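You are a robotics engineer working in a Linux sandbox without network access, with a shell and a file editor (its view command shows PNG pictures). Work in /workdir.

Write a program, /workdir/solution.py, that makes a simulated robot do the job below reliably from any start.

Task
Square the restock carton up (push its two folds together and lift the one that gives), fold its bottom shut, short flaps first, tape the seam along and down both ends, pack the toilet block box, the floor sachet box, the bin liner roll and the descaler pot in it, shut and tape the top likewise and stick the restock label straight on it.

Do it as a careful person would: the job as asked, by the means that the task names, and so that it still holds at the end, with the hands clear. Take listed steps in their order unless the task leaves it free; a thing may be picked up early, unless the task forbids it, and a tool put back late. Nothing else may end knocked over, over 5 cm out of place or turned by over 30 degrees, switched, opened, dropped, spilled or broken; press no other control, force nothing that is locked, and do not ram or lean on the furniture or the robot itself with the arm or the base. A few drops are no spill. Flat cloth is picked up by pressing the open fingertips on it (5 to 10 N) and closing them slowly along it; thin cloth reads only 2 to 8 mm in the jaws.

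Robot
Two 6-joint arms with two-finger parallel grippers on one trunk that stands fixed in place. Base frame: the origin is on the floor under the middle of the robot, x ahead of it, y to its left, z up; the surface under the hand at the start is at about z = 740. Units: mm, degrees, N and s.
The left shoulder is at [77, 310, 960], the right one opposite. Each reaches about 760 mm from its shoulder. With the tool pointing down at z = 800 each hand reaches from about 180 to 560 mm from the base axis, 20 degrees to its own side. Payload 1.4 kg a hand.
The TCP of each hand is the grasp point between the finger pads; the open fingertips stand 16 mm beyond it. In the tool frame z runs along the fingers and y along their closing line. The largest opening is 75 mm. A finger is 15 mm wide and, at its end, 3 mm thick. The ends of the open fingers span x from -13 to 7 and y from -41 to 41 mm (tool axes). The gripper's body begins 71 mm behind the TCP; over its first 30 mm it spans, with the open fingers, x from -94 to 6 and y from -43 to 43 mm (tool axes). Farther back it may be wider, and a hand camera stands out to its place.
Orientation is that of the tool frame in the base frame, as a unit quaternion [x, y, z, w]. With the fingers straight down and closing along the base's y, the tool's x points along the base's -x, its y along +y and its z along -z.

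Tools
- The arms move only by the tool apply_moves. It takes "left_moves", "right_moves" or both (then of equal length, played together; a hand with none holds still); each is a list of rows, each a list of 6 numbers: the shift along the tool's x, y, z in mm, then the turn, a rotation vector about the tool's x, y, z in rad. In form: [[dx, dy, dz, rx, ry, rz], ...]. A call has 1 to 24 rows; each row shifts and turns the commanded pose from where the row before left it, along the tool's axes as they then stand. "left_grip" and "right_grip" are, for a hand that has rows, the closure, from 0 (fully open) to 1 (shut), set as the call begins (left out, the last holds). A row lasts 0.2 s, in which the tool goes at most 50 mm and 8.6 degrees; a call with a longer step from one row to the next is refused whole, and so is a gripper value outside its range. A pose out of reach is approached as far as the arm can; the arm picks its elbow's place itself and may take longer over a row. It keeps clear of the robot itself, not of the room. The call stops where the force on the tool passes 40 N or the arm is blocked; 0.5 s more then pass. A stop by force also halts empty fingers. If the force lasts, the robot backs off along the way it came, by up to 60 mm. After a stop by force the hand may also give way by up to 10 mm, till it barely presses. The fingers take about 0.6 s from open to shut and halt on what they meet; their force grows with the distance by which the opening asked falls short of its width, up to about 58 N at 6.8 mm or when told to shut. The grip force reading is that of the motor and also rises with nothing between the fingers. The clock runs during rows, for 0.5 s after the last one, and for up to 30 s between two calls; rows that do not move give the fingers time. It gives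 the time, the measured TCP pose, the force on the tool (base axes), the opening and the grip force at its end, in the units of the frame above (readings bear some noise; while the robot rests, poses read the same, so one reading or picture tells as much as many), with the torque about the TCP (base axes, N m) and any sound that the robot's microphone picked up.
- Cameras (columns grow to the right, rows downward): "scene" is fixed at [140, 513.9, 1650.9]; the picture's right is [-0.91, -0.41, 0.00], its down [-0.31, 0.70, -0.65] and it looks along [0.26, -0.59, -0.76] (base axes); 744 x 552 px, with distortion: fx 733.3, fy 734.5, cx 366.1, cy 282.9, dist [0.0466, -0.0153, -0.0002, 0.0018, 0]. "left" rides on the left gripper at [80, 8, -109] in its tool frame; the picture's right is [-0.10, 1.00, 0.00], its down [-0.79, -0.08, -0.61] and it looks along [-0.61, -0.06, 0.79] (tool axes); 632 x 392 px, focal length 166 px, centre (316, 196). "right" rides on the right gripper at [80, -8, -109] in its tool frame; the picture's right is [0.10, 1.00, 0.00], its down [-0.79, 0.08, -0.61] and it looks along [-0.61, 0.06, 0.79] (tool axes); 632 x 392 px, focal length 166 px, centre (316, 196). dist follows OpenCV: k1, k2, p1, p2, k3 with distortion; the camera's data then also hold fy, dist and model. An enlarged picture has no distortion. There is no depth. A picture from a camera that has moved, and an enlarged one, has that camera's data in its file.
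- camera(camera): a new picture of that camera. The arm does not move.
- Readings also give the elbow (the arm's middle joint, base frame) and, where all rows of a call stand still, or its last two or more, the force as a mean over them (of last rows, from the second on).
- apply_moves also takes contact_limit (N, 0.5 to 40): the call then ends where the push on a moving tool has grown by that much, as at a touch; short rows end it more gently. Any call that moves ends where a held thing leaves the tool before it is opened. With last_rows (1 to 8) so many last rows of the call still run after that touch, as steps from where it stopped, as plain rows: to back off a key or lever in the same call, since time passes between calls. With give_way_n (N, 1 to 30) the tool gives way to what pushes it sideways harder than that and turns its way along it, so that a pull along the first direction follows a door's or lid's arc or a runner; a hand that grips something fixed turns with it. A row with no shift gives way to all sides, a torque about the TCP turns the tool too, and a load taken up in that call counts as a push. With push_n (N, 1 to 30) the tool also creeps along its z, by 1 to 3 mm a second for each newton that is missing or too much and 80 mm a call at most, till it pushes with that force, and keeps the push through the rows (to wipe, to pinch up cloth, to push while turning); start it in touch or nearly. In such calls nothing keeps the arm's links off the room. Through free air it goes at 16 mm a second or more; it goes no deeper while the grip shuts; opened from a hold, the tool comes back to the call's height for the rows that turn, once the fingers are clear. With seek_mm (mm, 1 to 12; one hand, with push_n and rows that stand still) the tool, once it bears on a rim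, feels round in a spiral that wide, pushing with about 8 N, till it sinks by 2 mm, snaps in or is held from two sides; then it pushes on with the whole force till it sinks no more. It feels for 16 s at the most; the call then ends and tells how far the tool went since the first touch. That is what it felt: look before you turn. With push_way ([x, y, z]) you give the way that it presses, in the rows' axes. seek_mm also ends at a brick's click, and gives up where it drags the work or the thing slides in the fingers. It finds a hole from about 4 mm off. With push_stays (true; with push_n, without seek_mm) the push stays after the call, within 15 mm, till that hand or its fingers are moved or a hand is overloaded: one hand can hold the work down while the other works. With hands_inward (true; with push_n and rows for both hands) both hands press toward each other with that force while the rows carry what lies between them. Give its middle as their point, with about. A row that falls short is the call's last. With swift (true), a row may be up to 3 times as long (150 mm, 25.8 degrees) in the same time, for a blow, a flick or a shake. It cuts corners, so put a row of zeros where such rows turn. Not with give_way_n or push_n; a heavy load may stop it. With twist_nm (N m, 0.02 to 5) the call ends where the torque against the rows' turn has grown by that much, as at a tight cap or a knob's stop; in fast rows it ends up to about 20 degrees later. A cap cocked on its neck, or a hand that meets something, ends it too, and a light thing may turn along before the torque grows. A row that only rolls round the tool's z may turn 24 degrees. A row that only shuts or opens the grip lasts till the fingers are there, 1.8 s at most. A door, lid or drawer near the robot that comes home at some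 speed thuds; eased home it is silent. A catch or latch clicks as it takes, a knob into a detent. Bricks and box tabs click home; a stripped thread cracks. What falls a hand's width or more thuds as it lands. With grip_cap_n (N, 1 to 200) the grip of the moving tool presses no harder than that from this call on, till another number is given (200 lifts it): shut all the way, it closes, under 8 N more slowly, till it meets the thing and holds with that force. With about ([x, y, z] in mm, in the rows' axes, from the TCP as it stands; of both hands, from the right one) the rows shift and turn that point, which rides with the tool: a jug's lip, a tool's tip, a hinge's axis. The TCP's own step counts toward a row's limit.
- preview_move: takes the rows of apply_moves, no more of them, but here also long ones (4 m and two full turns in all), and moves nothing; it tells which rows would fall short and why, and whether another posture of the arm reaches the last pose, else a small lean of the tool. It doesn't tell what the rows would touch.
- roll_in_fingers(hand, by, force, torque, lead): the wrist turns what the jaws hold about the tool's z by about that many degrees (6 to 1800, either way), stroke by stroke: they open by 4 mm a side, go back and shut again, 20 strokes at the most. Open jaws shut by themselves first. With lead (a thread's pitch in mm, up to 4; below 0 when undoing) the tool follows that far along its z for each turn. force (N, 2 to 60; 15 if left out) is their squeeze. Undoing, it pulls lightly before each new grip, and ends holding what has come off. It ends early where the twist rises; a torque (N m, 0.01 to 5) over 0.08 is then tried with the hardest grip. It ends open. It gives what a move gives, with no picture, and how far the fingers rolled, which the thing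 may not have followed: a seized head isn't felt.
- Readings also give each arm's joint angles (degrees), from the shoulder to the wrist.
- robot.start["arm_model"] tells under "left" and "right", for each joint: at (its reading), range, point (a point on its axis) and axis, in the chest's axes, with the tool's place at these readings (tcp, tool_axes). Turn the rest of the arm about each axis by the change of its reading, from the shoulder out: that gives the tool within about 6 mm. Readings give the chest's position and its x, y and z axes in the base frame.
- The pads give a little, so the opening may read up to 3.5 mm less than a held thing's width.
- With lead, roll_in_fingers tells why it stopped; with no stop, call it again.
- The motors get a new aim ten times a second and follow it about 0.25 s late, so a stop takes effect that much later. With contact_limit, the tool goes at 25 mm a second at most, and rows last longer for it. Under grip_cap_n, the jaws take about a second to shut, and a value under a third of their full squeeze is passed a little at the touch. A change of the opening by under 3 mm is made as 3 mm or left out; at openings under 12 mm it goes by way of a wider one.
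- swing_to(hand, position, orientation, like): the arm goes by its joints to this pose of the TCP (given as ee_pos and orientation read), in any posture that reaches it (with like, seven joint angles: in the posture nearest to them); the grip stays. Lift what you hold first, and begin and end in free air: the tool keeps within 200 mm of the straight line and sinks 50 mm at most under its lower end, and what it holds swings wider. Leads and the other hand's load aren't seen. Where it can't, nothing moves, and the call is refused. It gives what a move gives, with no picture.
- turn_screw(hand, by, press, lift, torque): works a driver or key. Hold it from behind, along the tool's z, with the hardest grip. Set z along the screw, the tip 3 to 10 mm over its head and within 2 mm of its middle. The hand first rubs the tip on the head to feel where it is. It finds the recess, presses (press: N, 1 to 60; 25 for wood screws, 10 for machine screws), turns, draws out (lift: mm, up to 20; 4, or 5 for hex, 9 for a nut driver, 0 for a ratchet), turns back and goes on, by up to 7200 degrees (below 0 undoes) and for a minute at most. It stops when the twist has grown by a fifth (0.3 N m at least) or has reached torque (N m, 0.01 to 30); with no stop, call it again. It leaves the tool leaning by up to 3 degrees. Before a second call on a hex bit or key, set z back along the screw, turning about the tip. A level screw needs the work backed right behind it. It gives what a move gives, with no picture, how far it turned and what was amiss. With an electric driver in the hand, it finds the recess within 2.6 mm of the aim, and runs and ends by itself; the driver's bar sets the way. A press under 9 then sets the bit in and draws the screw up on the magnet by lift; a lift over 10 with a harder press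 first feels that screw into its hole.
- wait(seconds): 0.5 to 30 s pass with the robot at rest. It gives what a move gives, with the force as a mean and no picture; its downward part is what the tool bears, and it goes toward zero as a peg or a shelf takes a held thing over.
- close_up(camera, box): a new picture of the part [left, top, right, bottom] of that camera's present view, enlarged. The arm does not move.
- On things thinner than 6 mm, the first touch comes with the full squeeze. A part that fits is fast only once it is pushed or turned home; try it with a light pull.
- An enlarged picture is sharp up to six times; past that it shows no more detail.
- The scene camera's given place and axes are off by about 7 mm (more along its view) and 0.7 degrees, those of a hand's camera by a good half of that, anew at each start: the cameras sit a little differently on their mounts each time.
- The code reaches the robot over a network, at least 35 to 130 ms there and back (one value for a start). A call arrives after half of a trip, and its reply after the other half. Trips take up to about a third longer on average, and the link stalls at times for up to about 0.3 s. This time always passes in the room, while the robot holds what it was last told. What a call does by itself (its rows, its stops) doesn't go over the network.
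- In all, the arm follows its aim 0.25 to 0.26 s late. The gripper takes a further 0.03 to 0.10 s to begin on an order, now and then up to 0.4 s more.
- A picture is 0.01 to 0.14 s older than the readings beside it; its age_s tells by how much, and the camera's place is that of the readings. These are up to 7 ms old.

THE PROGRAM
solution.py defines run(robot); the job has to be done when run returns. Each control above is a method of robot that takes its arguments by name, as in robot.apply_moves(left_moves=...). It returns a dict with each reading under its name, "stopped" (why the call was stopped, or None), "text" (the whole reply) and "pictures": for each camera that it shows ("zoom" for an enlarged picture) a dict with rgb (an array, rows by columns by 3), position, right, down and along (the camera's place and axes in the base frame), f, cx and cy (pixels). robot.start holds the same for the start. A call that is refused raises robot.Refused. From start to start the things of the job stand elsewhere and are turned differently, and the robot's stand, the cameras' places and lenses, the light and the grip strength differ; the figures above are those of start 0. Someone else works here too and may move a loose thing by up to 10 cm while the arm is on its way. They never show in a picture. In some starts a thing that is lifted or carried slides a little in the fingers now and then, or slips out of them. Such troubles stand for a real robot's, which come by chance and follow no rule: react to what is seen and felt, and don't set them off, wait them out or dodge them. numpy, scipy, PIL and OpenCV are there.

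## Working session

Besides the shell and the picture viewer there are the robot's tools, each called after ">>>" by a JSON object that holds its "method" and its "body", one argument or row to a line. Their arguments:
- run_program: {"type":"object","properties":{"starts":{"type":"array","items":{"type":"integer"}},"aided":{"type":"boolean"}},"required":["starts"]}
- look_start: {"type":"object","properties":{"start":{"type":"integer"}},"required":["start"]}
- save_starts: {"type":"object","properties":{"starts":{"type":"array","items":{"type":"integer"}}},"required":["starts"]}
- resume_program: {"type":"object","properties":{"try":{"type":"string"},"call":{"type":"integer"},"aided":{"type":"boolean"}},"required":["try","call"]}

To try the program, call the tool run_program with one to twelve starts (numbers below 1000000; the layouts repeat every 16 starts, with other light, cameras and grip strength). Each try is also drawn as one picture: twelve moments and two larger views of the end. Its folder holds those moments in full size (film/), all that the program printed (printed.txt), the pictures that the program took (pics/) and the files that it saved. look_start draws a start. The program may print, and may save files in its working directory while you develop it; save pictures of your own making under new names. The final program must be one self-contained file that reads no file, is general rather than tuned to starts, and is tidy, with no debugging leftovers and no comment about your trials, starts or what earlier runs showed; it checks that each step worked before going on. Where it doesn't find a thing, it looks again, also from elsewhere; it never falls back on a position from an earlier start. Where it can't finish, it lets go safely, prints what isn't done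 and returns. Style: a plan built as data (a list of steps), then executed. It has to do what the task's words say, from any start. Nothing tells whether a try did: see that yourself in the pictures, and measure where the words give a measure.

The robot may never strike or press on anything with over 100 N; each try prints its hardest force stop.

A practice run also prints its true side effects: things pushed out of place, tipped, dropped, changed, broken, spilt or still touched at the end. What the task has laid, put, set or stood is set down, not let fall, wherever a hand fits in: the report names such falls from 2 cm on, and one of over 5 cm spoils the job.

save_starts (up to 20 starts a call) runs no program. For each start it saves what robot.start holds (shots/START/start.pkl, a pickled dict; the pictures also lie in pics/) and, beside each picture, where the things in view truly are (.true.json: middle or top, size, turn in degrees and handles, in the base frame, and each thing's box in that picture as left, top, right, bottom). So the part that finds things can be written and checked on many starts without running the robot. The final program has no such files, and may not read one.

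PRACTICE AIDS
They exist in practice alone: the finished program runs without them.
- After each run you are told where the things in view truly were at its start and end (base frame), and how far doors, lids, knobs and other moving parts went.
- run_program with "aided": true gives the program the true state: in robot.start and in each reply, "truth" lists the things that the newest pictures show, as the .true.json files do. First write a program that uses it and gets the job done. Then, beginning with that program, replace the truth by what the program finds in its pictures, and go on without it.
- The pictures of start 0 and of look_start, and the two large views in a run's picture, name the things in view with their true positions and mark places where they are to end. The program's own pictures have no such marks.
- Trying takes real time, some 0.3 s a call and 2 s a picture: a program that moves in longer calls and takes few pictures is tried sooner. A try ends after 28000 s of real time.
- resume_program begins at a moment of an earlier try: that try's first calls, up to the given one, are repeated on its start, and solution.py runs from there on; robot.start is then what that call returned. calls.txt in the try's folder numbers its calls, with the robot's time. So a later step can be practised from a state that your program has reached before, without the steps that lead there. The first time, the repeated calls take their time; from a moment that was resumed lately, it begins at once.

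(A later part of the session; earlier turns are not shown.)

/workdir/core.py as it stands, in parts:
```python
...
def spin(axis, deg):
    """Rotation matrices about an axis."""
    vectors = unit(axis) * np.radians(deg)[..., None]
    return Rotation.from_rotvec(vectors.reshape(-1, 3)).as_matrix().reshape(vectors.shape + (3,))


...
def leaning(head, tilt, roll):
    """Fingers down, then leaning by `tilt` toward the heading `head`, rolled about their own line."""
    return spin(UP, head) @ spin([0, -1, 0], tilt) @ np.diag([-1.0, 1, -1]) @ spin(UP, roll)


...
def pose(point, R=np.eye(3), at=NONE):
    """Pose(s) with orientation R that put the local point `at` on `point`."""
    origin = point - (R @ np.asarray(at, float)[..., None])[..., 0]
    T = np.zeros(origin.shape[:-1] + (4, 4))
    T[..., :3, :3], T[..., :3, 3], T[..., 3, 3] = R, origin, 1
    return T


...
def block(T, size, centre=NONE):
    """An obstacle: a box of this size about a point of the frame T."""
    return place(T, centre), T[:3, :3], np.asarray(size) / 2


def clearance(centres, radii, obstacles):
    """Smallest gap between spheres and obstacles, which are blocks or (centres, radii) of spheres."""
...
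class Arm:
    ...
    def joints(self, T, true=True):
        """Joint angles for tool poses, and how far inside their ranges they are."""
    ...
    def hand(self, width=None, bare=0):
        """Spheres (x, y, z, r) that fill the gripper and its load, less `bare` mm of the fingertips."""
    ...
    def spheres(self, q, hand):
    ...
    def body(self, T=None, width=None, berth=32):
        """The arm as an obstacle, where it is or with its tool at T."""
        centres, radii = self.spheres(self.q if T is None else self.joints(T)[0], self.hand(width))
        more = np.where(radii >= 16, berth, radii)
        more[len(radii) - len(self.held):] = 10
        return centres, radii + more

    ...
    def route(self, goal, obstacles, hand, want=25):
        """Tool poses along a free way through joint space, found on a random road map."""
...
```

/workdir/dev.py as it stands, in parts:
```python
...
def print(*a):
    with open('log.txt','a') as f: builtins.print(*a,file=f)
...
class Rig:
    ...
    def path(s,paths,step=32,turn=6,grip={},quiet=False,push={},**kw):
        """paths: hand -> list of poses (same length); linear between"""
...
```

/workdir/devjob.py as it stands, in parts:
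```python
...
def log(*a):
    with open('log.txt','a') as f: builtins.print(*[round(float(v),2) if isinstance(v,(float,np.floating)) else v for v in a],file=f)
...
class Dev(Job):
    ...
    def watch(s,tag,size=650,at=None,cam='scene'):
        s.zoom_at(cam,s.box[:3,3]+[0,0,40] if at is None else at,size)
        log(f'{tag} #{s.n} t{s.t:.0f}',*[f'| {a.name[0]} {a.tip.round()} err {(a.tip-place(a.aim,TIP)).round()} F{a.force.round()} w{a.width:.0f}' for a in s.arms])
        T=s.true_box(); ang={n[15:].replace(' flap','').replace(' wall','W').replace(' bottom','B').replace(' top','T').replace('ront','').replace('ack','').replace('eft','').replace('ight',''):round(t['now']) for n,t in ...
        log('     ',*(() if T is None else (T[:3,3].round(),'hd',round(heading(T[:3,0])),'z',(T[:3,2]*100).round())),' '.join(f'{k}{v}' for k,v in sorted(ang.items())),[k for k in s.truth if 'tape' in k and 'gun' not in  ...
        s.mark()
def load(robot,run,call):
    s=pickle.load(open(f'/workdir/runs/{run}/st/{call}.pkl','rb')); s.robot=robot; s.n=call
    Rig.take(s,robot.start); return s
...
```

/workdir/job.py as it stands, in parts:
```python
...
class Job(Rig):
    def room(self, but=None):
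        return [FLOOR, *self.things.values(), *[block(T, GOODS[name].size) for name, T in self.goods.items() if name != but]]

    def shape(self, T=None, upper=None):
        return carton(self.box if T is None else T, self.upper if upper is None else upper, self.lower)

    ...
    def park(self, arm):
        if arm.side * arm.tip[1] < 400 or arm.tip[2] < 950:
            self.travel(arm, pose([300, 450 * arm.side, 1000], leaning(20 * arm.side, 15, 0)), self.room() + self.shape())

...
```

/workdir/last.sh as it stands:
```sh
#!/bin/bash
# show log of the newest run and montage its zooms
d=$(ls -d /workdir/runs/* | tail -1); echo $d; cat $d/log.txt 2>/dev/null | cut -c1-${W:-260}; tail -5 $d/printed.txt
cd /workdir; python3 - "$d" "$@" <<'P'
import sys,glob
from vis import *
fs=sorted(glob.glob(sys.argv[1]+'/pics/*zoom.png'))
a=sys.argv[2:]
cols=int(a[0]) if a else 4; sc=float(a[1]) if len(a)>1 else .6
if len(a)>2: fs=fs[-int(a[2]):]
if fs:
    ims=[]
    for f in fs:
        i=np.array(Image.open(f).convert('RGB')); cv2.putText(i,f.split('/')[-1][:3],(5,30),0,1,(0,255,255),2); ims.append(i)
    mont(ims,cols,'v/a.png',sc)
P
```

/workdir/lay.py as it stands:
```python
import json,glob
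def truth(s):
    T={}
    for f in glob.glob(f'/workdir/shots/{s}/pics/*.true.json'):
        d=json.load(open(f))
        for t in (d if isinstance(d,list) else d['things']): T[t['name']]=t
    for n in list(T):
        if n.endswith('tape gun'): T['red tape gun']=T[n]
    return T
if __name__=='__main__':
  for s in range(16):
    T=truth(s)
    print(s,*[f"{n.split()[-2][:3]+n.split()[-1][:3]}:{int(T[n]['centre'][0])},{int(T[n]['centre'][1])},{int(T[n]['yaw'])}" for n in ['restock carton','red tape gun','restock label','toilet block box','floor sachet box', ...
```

>>> {"method": "resume_program", "body": {
  "try": "048_start0",
  "call": 205,
  "aided": true
}}

```text
start 0: the program ran to its end; ended at 443 s after 24 calls; force stops 0; side effects: toilet blocks is still touched; picture: runs/049_start0/film.png
truly, at the start (base frame, mm): restock carton middle [420.0, -135.0, 742.0], turned -90.0 degrees; toilet block box middle [415.0, 100.0, 760.0], turned 28.0 degrees; restock carton inside top [375.0, -135.0, 828.0], turned -90.0 degrees; floor sachet box middle [458.0, 237.0, 758.0], turned 58.0 degrees; bin liner roll middle [613.0, -26.0, 758.0], turned -118.0 degrees; descaler pot middle [323.0, 236.0, 760.0], turned -176.0 degrees; restock label middle [595.0, 115.0, 815.0], turned -90.0 degrees; restock carton back bottom flap middle [326.0, -305.0, 752.0], turned to 0.0 degrees (shut 90.0, open 0.0); red tape gun middle [449.0, -571.0, 769.0], turned 10.0 degrees; restock carton back wall middle [420.0, -305.0, 752.0], turned to 178.0 degrees (shut 90.0, open 0.0); restock carton back top flap middle [514.0, -305.0, 752.0], turned to 0.0 degrees (shut 90.0, open 0.0); restock carton front bottom flap middle [326.0, -135.0, 742.0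], turned to 0.0 degrees (shut 90.0, open 0.0)
truly, at the end (base frame, mm): restock carton middle [575.0, -179.0, 922.0], turned -85.0 degrees; toilet block box middle [437.0, 126.0, 760.0], turned 29.0 degrees; floor sachet box middle [458.0, 237.0, 758.0], turned 58.0 degrees; bin liner roll middle [633.0, -21.0, 758.0], turned -106.0 degrees; descaler pot middle [387.0, -222.0, 760.0], turned -159.0 degrees; restock label middle [595.0, 115.0, 815.0], turned -90.0 degrees; restock carton left top flap middle [458.0, -70.0, 858.0], turned to 1.4 degrees (shut 90.0, open 0.0); label feeder middle [621.0, 115.0, 777.0], turned -90.0 degrees; restock carton left wall middle [545.0, -61.0, 838.0], turned to 88.6 degrees (shut 90.0, open 0.0); restock carton left bottom flap middle [594.0, -100.0, 828.0], turned to 89.8 degrees (shut 90.0, open 0.0); restock carton back top flap middle [445.0, -194.0, 774.0], turned to 0.1 degrees (shut 90.0, open 0.0); restock carton back wall middle [536.0, -186.0, 753.0], turned to 91.4 degrees (shut 90.0, open 0.0); restock carton back bottom flap middle [595.0, -181.0, 784.0], turned to 90.0 degrees (shut 90.0, open 0.0); restock carton front top flap middle [484.0, -187.0, 944.0], turned to -0.2 degrees (shut 90.0, open 0.0); restock carton front bottom flap middle [614.0, -175.0, 869.0], turned to 90.1 degrees (shut 90.0, open 0.0); restock carton right top flap middle [479.0, -311.0, 858.0], turned to 0.2 degrees (shut 90.0, open 0.0)
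truly, parts that move: restock carton back bottom flap turns from 90 (shut) to 0 (open) degrees: 0 at the start, 0 to 90.2 on the way, 90 at the end; restock carton back wall turns from 90 (shut) to 0 (open) degrees: 178 at the start, 91.4 to 178 on the way, 91.4 at the end; restock carton back top flap turns from 90 (shut) to 0 (open) degrees: 0 at the start, -1.5 to 6.2 on the way, 0.1 at the end; restock carton front bottom flap turns from 90 (shut) to 0 (open) degrees: 0 at the start, 0 to 90.2 on the way, 90.1 at the end; restock carton left bottom flap turns from 90 (shut) to 0 (open) degrees: 89.9 at the start, 89.8 to 89.9 on the way, 89.8 at the end; restock carton left wall turns from 90 (shut) to 0 (open) degrees: 88.6 at the start, 88.6 to 88.6 on the way, 88.6 at the end; restock carton left top flap turns from 90 (shut) to 0 (open) degrees: 0.4 at the start, -0.4 to 1.5 on the way, 1.4 at the end; restock carton right bottom flap turns from 90 (shut) to 0 (open) degrees: 89.9 at the start, 89.8 to 89.9 on the way, 89.8 at the end
```

```bash
cd /workdir && W=230 ./last.sh 6 0.36
```

```text
/workdir/runs/049_start0
parked #209 t397 | l [304. 449. 987.] err [ 0. -3. -0.] F[ 0. -1. -2.] w75 | r [ 308. -438.  988.] err [ 4. 14.  1.] F[ 4. -2.  3.] w50
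      bT-2 bW91 rT0 rW89 
   descaler pot score 0.69 left None
gripped #214 t410 | l [316. 224. 756.] err [-6. -3. -3.] F[ 1. -0.  1.] w50 | r [ 307. -437.  988.] err [ 3. 14.  0.] F[ 3. -0.  2.] w50
      [581. -98. 825.] hd 118 z [-40. -21.  89.] bB90 bT-2 bW91 fB90 lB90 lT1 lW89 
lowered #219 t421 | l [ 396. -235.  775.] err [-8. -6.  5.] F[0. 0. 1.] w50 | r [ 306. -437.  987.] err [ 2. 14. -0.] F[ 2. -0.  1.] w50
      [ 573. -185.  828.] hd 106 z [-96. -27.   0.] bB90 bT0 bW91 fT2 lB90 lT1 lW89 rT0 rW89 
packed #222 t425 | l [ 407. -202.  984.] err [-6. -3. -4.] F[ 4. -6.  1.] w60 | r [ 306. -437.  987.] err [ 2. 14. -0.] F[ 2. -0.  1.] w50
      [ 553. -187.  838.] hd 98 z [-96. -14.  23.] bT0 bW91 fB90 fT-1 lB90 lT1 lW89 rB90 rT0 rW89 
   toilet block box score 0.68 right None
gripped #229 t443 | l [303. 449. 987.] err [-1. -3. -0.] F[2. 2. 2.] w60 | r [413. 111. 753.] err [-7.  8. -4.] F[-7. -5. 17.] w58
      [ 556. -182.  838.] hd 95 z [-97.  -9.  22.] bB90 bT0 bW91 fB90 lB90 lT1 lW89 rB90 rW89 
Traceback (most recent call last):
  File "/workdir/devjob.py", line 64, in run
    try: f(robot)
         ~^^^^^^^
  File "solution.py", line 13, in run
    j.pack()
    ~~~~~~^^
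  File "/workdir/job.py", line 379, in pack
    self.carry(name, *ways[name][1])
    ~~~~~~~~~~^^^^^^^^^^^^^^^^^^^^^^
  File "/workdir/job.py", line 353, in carry
    raise Failed(f'the {name} is not in the jaws')
core.Failed: the toilet block box is not in the jaws
```

View /workdir/v/a.png

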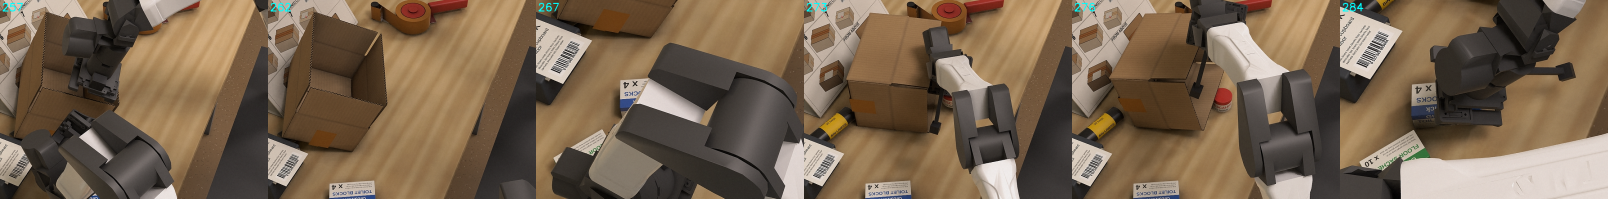

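```bash
cd /workdir && cat runs/048_start0/log.txt | cut -c1-230; sed -n '165,212p' runs/049_start0/calls.txt | cut -c1-200
```

```text
gun down #177 t331 | l [334. 248. 988.] err [-1. -0. -0.] F[ 3. -0.  2.] w0 | r [ 383. -587.  826.] err [0. 3. 1.] F[-0.  2. -3.] w60
      [ 449. -146.  876.] hd 142 z [  -0.   -0. -100.] bB90 bW91 fB90 lB90 lT0 lW89 rB90 rW89 
([434.0, -539.0, 769.0], 32.0, 0, [[364.0, -603.0, 769.0]], [307.0, 125.0, 58.0])
   turn the carton left 2400 score 1.44 room 23.0 z [ 0.8 -0.4 -0.3] x [ 0.   0.6 -0.8]
   turn the carton right 5310 score 1.09 room 16.0 z [ 0.5  0.8 -0.3] x [-0.6  0.5  0.6]
clamped #183 t345 | l [329. -95. 876.] err [-3. -2. -0.] F[-9. 10.  2.] w75 | r [ 516. -273.  878.] err [ 4. -4.  2.] F[10. -9. -0.] w0
      [ 450. -145.  878.] hd 142 z [   1.   -1. -100.] bB90 bT-1 bW91 fB90 lB90 lT0 lW89 rB90 rW89 
turned #186 t352 | l [423. -43. 916.] err [-4. -1.  0.] F[-9.  8. -1.] w75 | r [ 516. -282.  947.] err [ 3. -4.  3.] F[ 3. -7.  0.] w0
      [ 496. -150.  897.] hd 111 z [-69. -28. -67.] bB90 bW91 fB90 fT1 lB90 lT0 lW89 rB90 rW89 
set down #190 t356 | l [419. -22. 856.] err [-1. -1. -1.] F[ 3. -2. -4.] w75 | r [ 519. -300.  886.] err [-1. -1.  1.] F[-5.  5.  2.] w0
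      [ 489. -149.  829.] hd 112 z [-93. -37.  -0.] bB90 bT1 bW91 fB90 fT1 lB90 lT0 lW89 rB90 
   stand the carton up right 14 score 1.65 room 25.0 z [ 0.7  0.2 -0.7] x [ 0.3 -0.9 -0. ]
tipped #195 t373 | l [418. -22. 856.] err [-1. -1. -1.] F[ 3. -1. -1.] w75 | r [ 529. -137.  969.] err [-3. -1. -1.] F[-7. -3. -2.] w59
      [ 539. -129.  842.] hd 112 z [-80. -32.  51.] bT1 bW91 fB90 fT1 lB90 lT0 lW89 rT0 rW89 
pinched #197 t374 | l [418. -22. 856.] err [-1. -1. -1.] F[ 3. -2. -2.] w75 | r [ 531. -137.  973.] err [-1. -1.  3.] F[-4. -1. -1.] w3
      [ 538. -127.  841.] hd 112 z [-68. -29.  68.] bT1 bW91 fB90 fT-2 lB90 lT0 lW89 rT0 rW89 
carried #199 t378 | l [416. -21. 856.] err [-3. -0. -1.] F[ 3. -1. -2.] w75 | r [ 366. -167.  972.] err [-1. -6.  3.] F[1. 1. 3.] w3
      [ 379. -161.  841.] hd 100 z [-74. -14.  66.] bB90 bT1 fB90 fT-2 lB90 lT0 lW89 rT0 rW89 
loose #202 t382 | l [421. -20. 855.] err [ 2.  1. -2.] F[ 2. -1. -2.] w75 | r [ 458. -149.  942.] err [-4. -3. -1.] F[-3. -1. -0.] w50
      [ 395. -160.  792.] hd 102 z [ -0.  -0. 100.] bB90 bT1 bW91 fB90 fT1 lB90 lT0 lW89 rT0 rW89 
free #204 t386 | l [421. -20. 855.] err [ 2.  1. -2.] F[ 2. -1. -2.] w75 | r [ 526. -135.  943.] err [-2. -1. -1.] F[-8. -3. -4.] w50
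      [ 416. -155.  792.] hd 101 z [ -0.  -0. 100.] bB90 bT1 bW91 fB90 fT-1 lB90 lT0 lW89 rT0 rW89 
upright #205 t386 | l [421. -20. 855.] err [ 2.  1. -2.] F[ 2. -1. -2.] w75 | r [ 526. -135.  943.] err [-2. -1. -1.] F[-8. -3. -4.] w50
      [ 416. -155.  792.] hd 101 z [ -0.  -0. 100.] bB90 bT1 bW91 fB90 fT-1 lB90 lT0 lW89 rT0 rW89 
165 304.1 s close_up
166 308.6 s apply_moves
167 309.7 s apply_moves
168 311.0 s apply_moves
169 315.6 s apply_moves
170 315.6 s close_up
171 321.1 s apply_moves
172 325.6 s apply_moves
173 327.2 s apply_moves
174 328.1 s apply_moves
175 329.2 s apply_moves
176 330.8 s apply_moves
177 330.8 s close_up
178 336.4 s apply_moves
179 337.5 s apply_moves
180 342.7 s apply_moves
181 343.9 s apply_moves
182 345.0 s apply_moves
183 345.1 s close_up
184 350.5 s apply_moves
185 351.8 s apply_moves
186 351.9 s close_up
187 353.8 s apply_moves
188 355.0 s apply_moves
189 356.1 s apply_moves
190 356.2 s close_up
191 362.2 s apply_moves
192 366.4 s apply_moves
193 367.9 s apply_moves
194 372.7 s apply_moves
195 372.7 s close_up
196 373.9 s apply_moves
197 373.9 s close_up
198 377.7 s apply_moves
199 377.7 s close_up
200 380.7 s apply_moves
201 381.8 s apply_moves
202 381.9 s close_up
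203 385.6 s apply_moves
204 385.7 s close_up
205 385.8 s close_up
206 391.2 s apply_moves
207 392.1 s apply_moves
208 396.9 s apply_moves
209 396.9 s close_up
210 404.5 s apply_moves
211 405.8 s apply_moves
212 407.5 s apply_moves
```

```bash
cd /workdir && python3 - <<'P'
import sys; sys.path.insert(0,'/workdir')
from devjob import *
for run,n in (('048_start0',205),('049_start0',209),('049_start0',222),('049_start0',229)):
    j=pickle.load(open(f'/workdir/runs/{run}/st/{n}.pkl','rb'))
    for a in j.arms:
        print(n,a.name,'read',a.read,'sent-read',a.joints(a.sent,true=False)[0]-a.read,'lead',a.lead,'room',a.joints(a.aim)[1].round(1))
    if n==205:
        for a in j.arms: print(clearance(*a.spheres(a.q,a.hand()),j.shape()))
P
ls runs/049_start0 runs/049_start0/film
```

```text
205 left read [ 21.5  44.4 116.9 -50.4  28.1  44.4] sent-read [-0.2 -0.9  0.3  0.2 -1.1  0. ] lead [-0.3 -0.7  0.5 -0.1 -0.5 -0.3] room 23.3
205 right read [ 24.8  39.4  60.9  66.2  94.6 -74.4] sent-read [-0.2 -0.  -0.6 -0.1 -0.3 -0.1] lead [-0.3 -0.1 -0.5  0.5 -0.5 -0.3] room 22.3
2.8683338165283203
3.2672119140625
209 left read [-32.1  -3.7 102.9  63.8  88.8  -8.1] sent-read [-0.9 -0.7 -0.6  0.3  0.3 -0.4] lead [-0.3 -0.7 -0.5  0.5  0.5 -0.3] room 22.5
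209 right read [-25.1  -6.5 107.4  61.4  91.  -10.3] sent-read [-5.5  8.1 -9.2  9.6 -4.4  2.3] lead [-0.3 -0.7  0.5  0.5 -0.5  0.3] room 17.4
222 left read [ 51.5  35.5  71.4  16.1  69.8 -14.9] sent-read [-0.9 -1.1  0.6 -0.7 -0.4 -0.4] lead [-0.3 -0.7  0.5 -0.5 -0.5 -0. ] room 43.6
222 right read [-25.3  -6.8 107.8  61.4  90.9 -10.2] sent-read [-5.4  8.4 -9.7  9.6 -4.4  2.2] lead [-0.3 -0.7  0.5  0.5 -0.5  0.3] room 17.4
229 left read [-32.1  -3.9 103.1  63.7  89.   -8.2] sent-read [-0.9 -0.4  0.1  0.4  0.1  0.4] lead [-0.3 -0.7  0.5  0.5  0.5  0.3] room 22.5
229 right read [ 53.2  59.3  69.7  28.9 110.8  14.6] sent-read [ -5.4   3.4  -8.9  10.8 -12.8   4.7] lead [ 0.3  0.7  0.5 -0.5  0.5 -0.3] room 27.5
runs/049_start0:
calls.txt
film
film.png
log.txt
pics
printed.txt
solution.py
st

runs/049_start0/film:
00_316s.png
01_336s.png
02_336s.png
03_355s.png
04_374s.png
05_374s.png
06_397s.png
07_397s.png
08_419s.png
09_443s.png
10_443s.png
11_443s.png
```

```bash
cd /workdir && cat > solution.py <<'P'
import sys; sys.path.insert(0,'/workdir')
from devjob import *
from lay import truth
def feeder(t): return block(pose(t['centre'],spin(UP,t['yaw'])),(120,118,75),[0,26,-38])
@guard
def run(robot):
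    j=load(robot,'048_start0',205); T=truth(0)
    j.things={'gun':j.things[-1],'easel':j.things[0],'feeder':feeder(T['restock label'])}
    j.goods={n:pose(T[n]['centre'],spin(UP,T[n]['yaw'])) for n in GOODS}
    j.park(j.left); j.watch('l')
    a=j.right
    way=a.route(pose([300, 450 * a.side, 1000], leaning(20 * a.side, 15, 0)),j.room()+j.shape()+[TRUNK,j.left.body(berth=45)],a.hand())
    log(a.joints(np.array(way))[0][::3])
    j.park(j.right); log(j.last['text']); j.watch('r')
    log(a.joints(a.sent,true=False)[0]-a.read)
P
```

```text
(no output)
```

>>> {"method": "resume_program", "body": {
  "try": "048_start0",
  "call": 205,
  "aided": true
}}

```text
start 0: the program ran to its end; ended at 397 s after 5 calls; force stops 0; side effects: none; picture: runs/050_start0/film.png
truly, at the start (base frame, mm): restock carton middle [420.0, -135.0, 742.0], turned -90.0 degrees; toilet block box middle [415.0, 100.0, 760.0], turned 28.0 degrees; restock carton inside top [375.0, -135.0, 828.0], turned -90.0 degrees; floor sachet box middle [458.0, 237.0, 758.0], turned 58.0 degrees; bin liner roll middle [613.0, -26.0, 758.0], turned -118.0 degrees; descaler pot middle [323.0, 236.0, 760.0], turned -176.0 degrees; restock label middle [595.0, 115.0, 815.0], turned -90.0 degrees; restock carton back bottom flap middle [326.0, -305.0, 752.0], turned to 0.0 degrees (shut 90.0, open 0.0); red tape gun middle [449.0, -571.0, 769.0], turned 10.0 degrees; restock carton back wall middle [420.0, -305.0, 752.0], turned to 178.0 degrees (shut 90.0, open 0.0); restock carton back top flap middle [514.0, -305.0, 752.0], turned to 0.0 degrees (shut 90.0, open 0.0); restock carton front bottom flap middle [326.0, -135.0, 742.0], turned to 0.0 degrees (shut 90.0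, open 0.0)
truly, at the end (base frame, mm): restock carton middle [650.0, -61.0, 864.0], turned -62.0 degrees; toilet block box middle [415.0, 100.0, 760.0], turned 28.0 degrees; floor sachet box middle [458.0, 237.0, 758.0], turned 58.0 degrees; bin liner roll middle [621.0, -24.0, 758.0], turned -114.0 degrees; restock label middle [595.0, 115.0, 815.0], turned -90.0 degrees; red tape gun middle [504.0, -556.0, 769.0], turned 39.0 degrees; restock carton back top flap middle [476.0, -157.0, 869.0], turned to -1.5 degrees (shut 90.0, open 0.0); restock carton right top flap middle [603.0, -226.0, 906.0], turned to 0.2 degrees (shut 90.0, open 0.0); restock carton back wall middle [514.0, -137.0, 786.0], turned to 91.4 degrees (shut 90.0, open 0.0); restock carton right wall middle [639.0, -207.0, 825.0], turned to 88.6 degrees (shut 90.0, open 0.0)
truly, parts that move: restock carton back bottom flap turns from 90 (shut) to 0 (open) degrees: 0 at the start, 0 to 90.1 on the way, 90.1 at the end; restock carton back wall turns from 90 (shut) to 0 (open) degrees: 178 at the start, 91.4 to 178 on the way, 91.4 at the end; restock carton back top flap turns from 90 (shut) to 0 (open) degrees: 0 at the start, -1.5 to 0 on the way, -1.5 at the end; restock carton front bottom flap turns from 90 (shut) to 0 (open) degrees: 0 at the start, 0 to 90.1 on the way, 90.1 at the end; restock carton left top flap turns from 90 (shut) to 0 (open) degrees: 1.1 at the start, 1.1 to 1.1 on the way, 1.1 at the end; restock carton left wall turns from 90 (shut) to 0 (open) degrees: 88.6 at the start, 88.6 to 88.6 on the way, 88.6 at the end; restock carton front top flap turns from 90 (shut) to 0 (open) degrees: 0.7 at the start, 0.7 to 0.7 on the way, 0.7 at the end; restock carton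 right top flap turns from 90 (shut) to 0 (open) degrees: 0.2 at the start, 0.2 to 0.2 on the way, 0.2 at the end
```

```bash
cd /workdir && W=330 ./last.sh 3 0.6
```

```text
/workdir/runs/050_start0
l #208 t392 | l [304. 449. 986.] err [ 0. -3. -1.] F[ 3. -0. -0.] w75 | r [ 500. -105.  914.] err [-28.  28. -30.] F[-1. -2. -2.] w50
      [582. -99. 825.] hd 118 z [-40. -21.  89.] bB90 bT-2 bW91 fB90 fT1 lB90 lT1 lW89 rT0 
[[ 22.4  37.7  62.1  61.   94.7 -72.7]
 [ 14.5  32.4  67.3  61.7  93.6 -63.3]
 [  6.6  27.1  72.6  62.4  92.5 -53.9]
 [ -1.3  21.8  77.9  63.2  91.4 -44.4]
 [ -9.2  16.5  83.1  63.9  90.3 -35. ]
 [-17.1  11.2  88.4  64.6  89.2 -25.6]
 [-25.    5.9  93.7  65.3  88.1 -16.2]]
time_s: 397.1
left_ee_pos: [298.3, 452.7, 1000.4]
left_orientation: [-0.205, 0.968, 0.042, 0.141]
left_contact_force: [2.1, 0.0, -2.5]
left_ft_torque: [0.05, -0.06, 0.05]
left_gripper_width: 75.0
left_finger_force: 0.0
left_joint angles: [-32.0, -3.7, 0.0, 103.0, 63.7, 89.0, -8.0]
left_elbow: [63.1, 302.0, 1223.0]
right_ee_pos: [302.1, -425.4, 993.0]
right_orientation: [0.129, 0.979, -0.051, 0.147]
right_contact_force: [4.8, -2.5, 3.3]
right_ft_torque: [-0.01, 0.07, 0.06]
right_gripper_width: 50.1
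right_finger_force: 0.1
right_joint angles: [-25.5, -6.9, 0.0, 107.7, 61.3, 90.4, -10.5]
right_elbow: [48.9, -294.9, 1221.8]
right joints allow a turn about the tool's z of: [140.0, -110.0]
chest position: [0.0, -0.0, 960.0]
chest axes: [[1.0, 0.0, 0.0], [0.0, 1.0, 0.0], [0.0, 0.0, 1.0]]
r #210 t397 | l [304. 449. 987.] err [ 0. -3. -1.] F[ 2.  0. -2.] w75 | r [ 306. -437.  988.] err [ 2. 14.  1.] F[ 5. -2.  3.] w50
      bT-2 bW91 rT0 rW89 
[-5.2  8.5 -9.7  9.8 -3.8  2.5]
```

View /workdir/runs/050_start0/film.png

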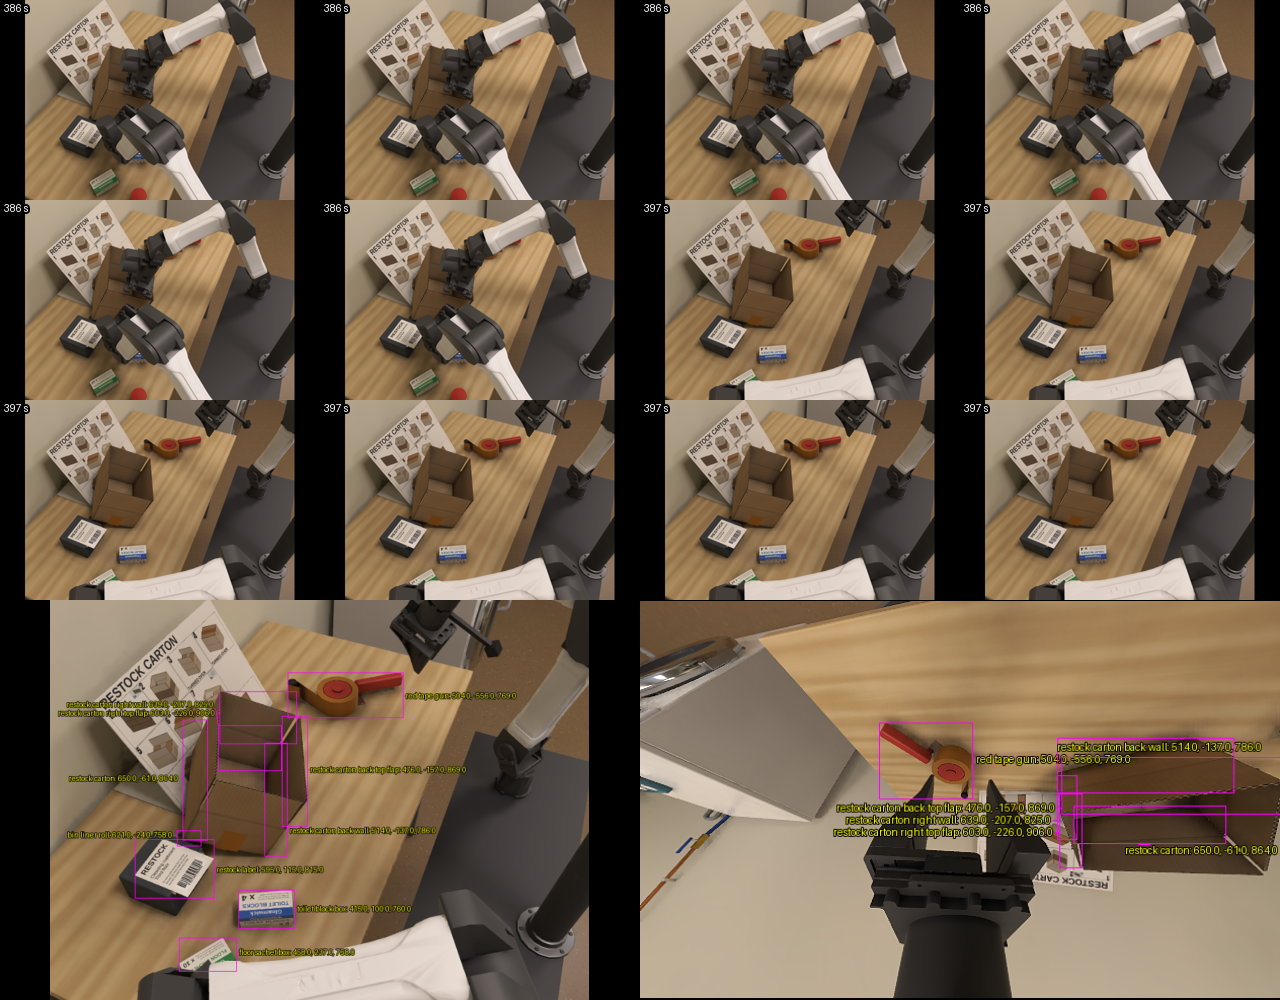

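```bash
cd /workdir && for r in 012 013 014 015 016 017 018; do echo "=== $r"; cat runs/${r}_start0/solution.py | grep -v '^import\|^from'; done; cat geo.py
```

```text
=== 012
def run(robot):
    g=Rig(robot); C=np.array([420,-220,790.])
    RL=frame([0.25,-.45,-.8],[-1,0,0]); RR=frame([0.25,.35,-.85],[-1,0,0])
    g.path({'left':[tip([400,20,900],RL),tip([420,5,770],RL)],'right':[tip([400,-450,900],RR),tip([420,-440,770],RR)]},grip={'left':1,'right':1})
    Z=np.zeros(3)
    for zr in (748,750,752,754):
        g.path({'left':[tip([420,5,743],RL)],'right':[tip([420,-440,zr],RR)]},step=8)
        g.path({'left':[tip([420,-12,743],RL)],'right':[tip([420,-424,zr],RR)]},step=8); g.rep(f'in {zr}')
        g.zoom_at('right',[420,-425,750],60);g.zoom_at('left',[420,-15,745],60)
        g.path({h:[g.cmd[h]] for h in SIDE},push={'left':np.array([0,-22,-2.]),'right':np.array([0,22,0.])}); g.rep(f'F')
        g.shift('right',[0,0,15],step=3); g.rep(f'lift')
        g.zoom_at('scene',C,600); g.carton()
        if g.truth['restock carton back wall']['now']<175: break
        g.shift('right',[0,0,-15],step=5)
        g.path({h:[g.cmd[h]] for h in SIDE},push={'left':Z,'right':Z})
=== 013
def run(robot):
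    g=Rig(robot,('/workdir/runs/012_start0',26)); C=np.array([420,-170,820.])
    RL=frame([0.25,-.45,-.8],[-1,0,0]); RR=frame([0.25,.35,-.85],[-1,0,0])
    A=np.array([420,-11,744.])
    def P(a): return np.array([423,-251-173*np.cos(np.radians(a)),746+173*np.sin(np.radians(a))])
    for a0,a1,F in ((7,20,10),(20,45,6),(45,70,5),(70,90,5),(90,100,5)):
        u=unit(A-P(a1))
        g.path({'left':[g.cmd['left']]*6,'right':[tip(P(a),RR) for a in np.linspace(a0,a1,7)[1:]]},push={'left':np.array([0,-F*u[1],-2]),'right':F*u})
        g.rep(f'arc{a1}'); g.zoom_at('scene',C,600); g.carton()
    g.shift('right',[0,-100,20],step=15,push={'right':np.zeros(3)});g.zoom_at('scene',C,600); g.carton()
    g.take(g.r.wait(seconds=10));g.zoom_at('scene',C,600); g.carton()
=== 014
def run(robot):
    g=Rig(robot,('/workdir/runs/013_start0',32)); C=np.array([420,-120,820.]); Z=np.zeros(3)
    RL=frame([0.25,-.45,-.8],[-1,0,0]); RR=frame([0.25,.35,-.85],[-1,0,0])
    def P(a,r=173): return np.array([423,-251-r*np.cos(np.radians(a)),746+r*np.sin(np.radians(a))])
    def see(t): g.rep(t,['right']); g.zoom_at('scene',C,700); g.carton()
    g.go('right',[tip(P(a),RR) for a in (75,80,85)],push={'right':np.array([0,1,-3.])}); see('85')
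    RL2=frame([0.45,-.55,-.7],[-1,0,0])
    g.go('left',[tip([420,10,760],RL),tip([400,30,880],RL),tip([300,150,960],RL2)],push={'left':Z}); see('left away')
    for top in (125,140,155):
        g.go('right',[tip(P(a),RR) for a in np.arange(90,top+1,5)],push={'right':np.array([0,0,-1.])}); see(f'over {top}')
        g.go('right',[tip(P(a),RR) for a in np.arange(top,84,-5)],push={'right':Z}); see(f'back')
        g.go('right',[tip(P(70),RR)]); see(f'back70')
        g.go('right',[tip(P(85),RR)])
=== 015
def run(robot):
    g=Rig(robot,('/workdir/runs/013_start0',40)); C=np.array([400,-140,820.]); Z=np.zeros(3)
    RL=frame([0.25,-.45,-.8],[-1,0,0]); RR=frame([0.25,.35,-.85],[-1,0,0])
    B=-252
    def P(a,r=170): return np.array([423,B-r*np.cos(np.radians(a))+12,744+r*np.sin(np.radians(a))-2])
    def see(t,hs=['right']): g.rep(t,hs); g.zoom_at('scene',C,600); g.carton()
    g.go('right',[tip([420,-410,900],RR),tip([423,-410,848],RR)],grip=.47,step=15)
    g.go('right',[tip(P(36),RR)],step=6,push={'right':np.array([0,2,-1.])}); see('V')
    g.go('right',[tip(P(a),RR) for a in np.arange(40,91,5)],push={'right':np.array([0,2,-3.])}); see('90')
    g.go('right',[tip(P(90),RR)],push={'right':np.array([0,1,-12.])}); see('press')
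    g.go('left',[tip([420,15,760],RL),tip([400,40,880],RL)],push={'left':Z}); see('left away')
    H=np.array([423-46.5,-14,0.])
    def F(a,r=60,z=800,off=8):
        d=hdg(180+a); n=hdg(90+a)
        return H+r*d+off*n+[0,0,z]
    def RH(head): return rot(UP,head)@frame([np.cos(.3),0,-np.sin(.3)],[0,0,1.]*1)
    R1=down(-50,65,0)
    R2=down(-20,70,0)
    g.go('left',[tip([330,60,860],R1),tip(F(-10,z=830),R1)])
    see('ready',['left'])
    for top in (45,90,120):
        g.go('left',[tip(F(a,z=830),R1 if a<60 else R2) for a in np.arange(0,top+1,15)],step=20); see(f'fold {top}',['left'])
        g.go('left',[tip(F(a,z=830),R1 if a<60 else R2) for a in np.arange(top,-11,-15)],step=20); see(f'back',['left'])
=== 016
def run(robot):
    g=Rig(robot,('/workdir/runs/015_start0',49)); C=np.array([400,-140,820.]); Z=np.zeros(3)
    def see(t,hs=['right']): g.rep(t,hs); g.zoom_at('scene',C,600); g.carton()
    g.shift('right',[0,-14,0])
    H=np.array([424-46.5,-24,0.])
    def F(a,r=60,z=835,off=7):
        return H+r*hdg(180+a)+off*hdg(90+a)+[0,0,z]
    def RH(a): return down(np.interp(a,[0,60,120,160],[-40,-25,-5,15]),78,np.interp(a,[0,90],[-85,-85]))
    print(ik('left',tip(F(0),RH(0))),RH(0),ik('left',tip(F(150),RH(150))))
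    g.go('left',[tip([330,70,900],down(-50,55,-40)),tip(F(-25),RH(0))])
    see('ready',['left'])
    for top in (45,90,120,150):
        g.go('left',[tip(F(a),RH(a)) for a in np.arange(0,top+1,15)],step=20); see(f'fold {top}',['left'])
        g.go('left',[tip(F(a),RH(a)) for a in np.arange(top,-16,-15)],step=20); see(f'back',['left'])
    g.shift('right',[0,-10,30],push={'right':Z}); see('released')
=== 017
def run(robot):
    g=Rig(robot,('/workdir/runs/015_start0',49)); C=np.array([400,-100,820.]); Z=np.zeros(3)
    RR=frame([0.25,.35,-.85],[-1,0,0])
    def see(t,hs=['right']): g.rep(t,hs); g.zoom_at('scene',C,700); g.carton()
    g.go('left',[tip([350,200,950],down(-20,20))])
    B=-264
    def P(a,r=170): return np.array([423,B-r*np.cos(np.radians(a))+10,744+r*np.sin(np.radians(a))-2])
    for top in (125,145,158):
        g.go('right',[tip(P(a),RR) for a in np.arange(100,top+1,3)],push={'right':np.array([0,0,-4.])}); see(f'over {top}')
        g.go('right',[tip(P(a),RR) for a in np.arange(top,89,-5)]); see(f'back')
        g.go('right',[tip(P(80)+[0,-5,25],RR)],push={'right':Z}); see(f'free')
        w=g.truth['restock carton left wall']['now']; B=g.truth['restock carton']['centre'][1]-120
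        if w<88:
            g.go('right',[tip(P(w)+[0,-25,35],RR),tip(P(w)+[0,-10,5],RR),tip(P(w),RR)],step=15)
            g.go('right',[tip(P(a),RR) for a in np.arange(w,100,3)],push={'right':np.array([0,0,-8.])}); see('again')
=== 018
def run(robot):
    g=Rig(robot,('/workdir/runs/017_start0',53)); C=np.array([400,-100,820.]); Z=np.zeros(3)
    RR=frame([0.25,.35,-.85],[-1,0,0])
    def see(t,hs=['right']): g.rep(t,hs); g.zoom_at('scene',C,700); g.carton()
    B=-264
    def P(a,r=170): return np.array([423,B-r*np.cos(np.radians(a))+10,744+r*np.sin(np.radians(a))-2])
    for top in (140,):
        g.go('right',[tip(P(a),RR) for a in np.arange(95,top+1,3)],push={'right':np.array([0,0,-4.])}); see(f'over {top}')
        g.go('right',[tip(P(a),RR) for a in np.arange(top,89,-5)]); see(f'back')
        g.go('right',[tip(P(90)+[0,-5,25],RR)],push={'right':Z}); see(f'free')
        g.go('right',[tip(P(70)+[0,-25,55],RR)]); see(f'free')
        for i in range(2):
            g.take(g.r.wait(seconds=10)); see('wait')
import numpy as np
from kin import *
def arm(h,q):
    s=SIDE[h]; q=np.radians(q); psi=-s*q[...,0]; o=np.zeros_like(psi)
    u=np.stack([np.cos(psi),np.sin(psi),o],-1); v=np.stack([-np.sin(psi),np.cos(psi),o],-1)
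    d=lambda a:np.sin(a)[...,None]*u+np.cos(a)[...,None]*UP
    S=np.array([60,300.*s,960])+20*u; E=S+L1*d(q[...,1]); P=E+L2*d(q[...,1]+q[...,2]-np.radians(A2))
    ph=q[...,1:4].sum(-1); m,n=d(ph),d(ph-np.pi/2); W=P+L3*m
    de=s*(q[...,4:5]-np.pi/2); z=m*np.cos(de)+v*np.sin(de); e=-s*q[...,5:6]
    x=-n*np.cos(e)-np.cross(z,n)*np.sin(e)
    T=np.zeros(q.shape[:-1]+(4,4)); T[...,:3,:3]=np.stack([x,np.cross(z,x),z],-1); T[...,:3,3]=W+L4*z+OX*x; T[...,3,3]=1
    return S,E,P,W,T
FING=[(-4,12,3),(2,12,3),(-14,0,4),(2,0,4),(-23,-10,5),(2,-10,5),(-31,-20,6.5),(-14,-20,6.5),(1,-20,6.5),(-42,-30,8.5),(0,-30,8.5),(-54,-40,11),(-28,-40,11),(-1,-40,11),(-80,-60,16),(-44,-60,16),(-6,-60,16)]
def hand(h,w,skip=0):
    """spheres (x,y,z,r) of the gripper in the tool frame; skip: leave out this many mm of the fingertips"""
    o=[(x,s*min(w/2+r*(.5 if z>5 else .9),50),z,r) for x,z,r in FING for s in (1,-1) if z<=15-skip]
    o+=[(x,y,-82,22) for x in (-76,-44,-12) for y in (-22,22)]+[(-44,0,-112,31),(-44,0,-140,31)]
    o+=[(x,8*SIDE[h],-127,9) for x in (10,35,58)]+[(87,8*SIDE[h],-123,21)]
    return np.array(o,float)
def spheres(h,q,tool):
    S,E,P,W,T=arm(h,q)
    c=[S+(E-S)*t for t in (.35,.7,1)]+[E+(P-E)*t for t in (.2,.4,.6,.8,1)]+[W]
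    c=np.concatenate([np.stack(c,-2),np.einsum('...ij,kj->...ki',T[...,:3,:3],tool[:,:3])+T[...,None,:3,3]],-2)
    return c,np.r_[45,45,50,45,42,40,38,42,42,tool[:,3]]
def box(name,c,size,R=np.eye(3)): return (name,np.array(c,float),np.array(R,float),np.array(size,float)/2)
def clear(c,r,boxes=(),balls=None,each=False):
    """smallest gap between spheres (…,M,3) and boxes / other spheres"""
    c=c.astype(np.float32); out=[]
    for n,o,R,hs in boxes:
        d=np.abs((c-o.astype(np.float32))@R.astype(np.float32))-hs.astype(np.float32)
        m=np.maximum(d,0)
        out.append((np.sqrt((m*m).sum(-1))+np.minimum(d.max(-1),0)-r).min(-1))
    if balls is not None:
        b,rb=balls; b=b.astype(np.float32)
        d2=(c*c).sum(-1)[...,None]-2*c@b.T+(b*b).sum(-1)
        out.append(((np.sqrt(np.maximum(d2,0))-rb).min(-1)-r).min(-1))
    return np.array(out) if each else np.min(out,0)
GUN=np.array([(0,0,c,12) for c in (-17,0,17)]+[(-12,22,c,7) for c in (-20,20)]+[(a,b,c,14) for a,b in ((-25,8),(-50,14)) for c in (-15,15)]
   +[(-105+25*np.cos(t),59+25*np.sin(t),0,33) for t in np.radians(np.arange(0,360,60))]+[(a,33.5,0,18) for a in (-175,-200,-225,-255,-280)],float)
def carton(T,th=90,bot=(0,0,0,0),top=(0,0,0,0)):
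    """plates; frame: origin centre, x along the long walls, y across, z from bottom to top; flaps order +x,-x,+y,-y"""
    out=[]; a=np.array([120.,0,0]); b=85*np.array([np.cos(np.radians(th)),np.sin(np.radians(th)),0])
    for k,(mid,along) in enumerate(((a,b),(-a,b),(b,a),(-b,a))):
        e=unit(along); n=np.cross(e,UP); n=n*np.sign(n@mid); L=2*np.linalg.norm(along); mid=mid+2*n
        out.append((f'wall{k}',mid,np.column_stack([e,n,UP]),(L+6,4,101 if k>1 else 93)))
        for nm,s,ang in (('bot',-1,bot[k]),('top',1,top[k])):
            if ang is None: continue
            c,sn=np.cos(np.radians(ang)),np.sin(np.radians(ang)); d=s*c*UP-sn*n
            out.append((f'{nm}{k}',mid+s*UP*(51 if k>1 else 46.5)+42.5*d,np.column_stack([e,np.cross(d,e),d]),(L-6,4,85)))
    return [box(n,T[:3,:3]@c+T[:3,3],s,T[:3,:3]@R) for n,c,R,s in out]
def poses(p,R,off=(0,0,0)):
    R=np.asarray(R); p=np.asarray(p,float)-R@np.asarray(off,float)
    T=np.zeros(p.shape[:-1]+(4,4)); T[...,:3,:3]=R; T[...,:3,3]=p; T[...,3,3]=1; return T
TIP=np.array([-1,0,15.])
def orients(step=15,tmax=105):
    out=[]
    for t in range(0,tmax+1,step):
        n=max(1,int(round(360/step*np.sin(np.radians(t)))))
        for hd in np.arange(n)*360/n:
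            out+=[down(hd,t,r+hd) for r in range(0,360,step)]
    return np.array(out)
ROBOT=[box('plate',(0,0,895),(250,800,40))]+[box('base',(60,y,950),(90,90,110)) for y in ()]
def gunpose(p,u,gam):
    g=np.radians(gam); a=np.cos(g)*u-np.sin(g)*UP; b=-np.sin(g)*u-np.cos(g)*UP
    return pose(p,np.column_stack([a,b,np.cross(a,b)]))
def grasp(a,tau,flip=1,dc=0):
    t=np.radians(tau); z=np.array([np.sin(t),0,-np.cos(t)])
    return pose([a,33.5,dc],frame(z,[-flip*np.cos(t),0,-flip*np.sin(t)]))
```

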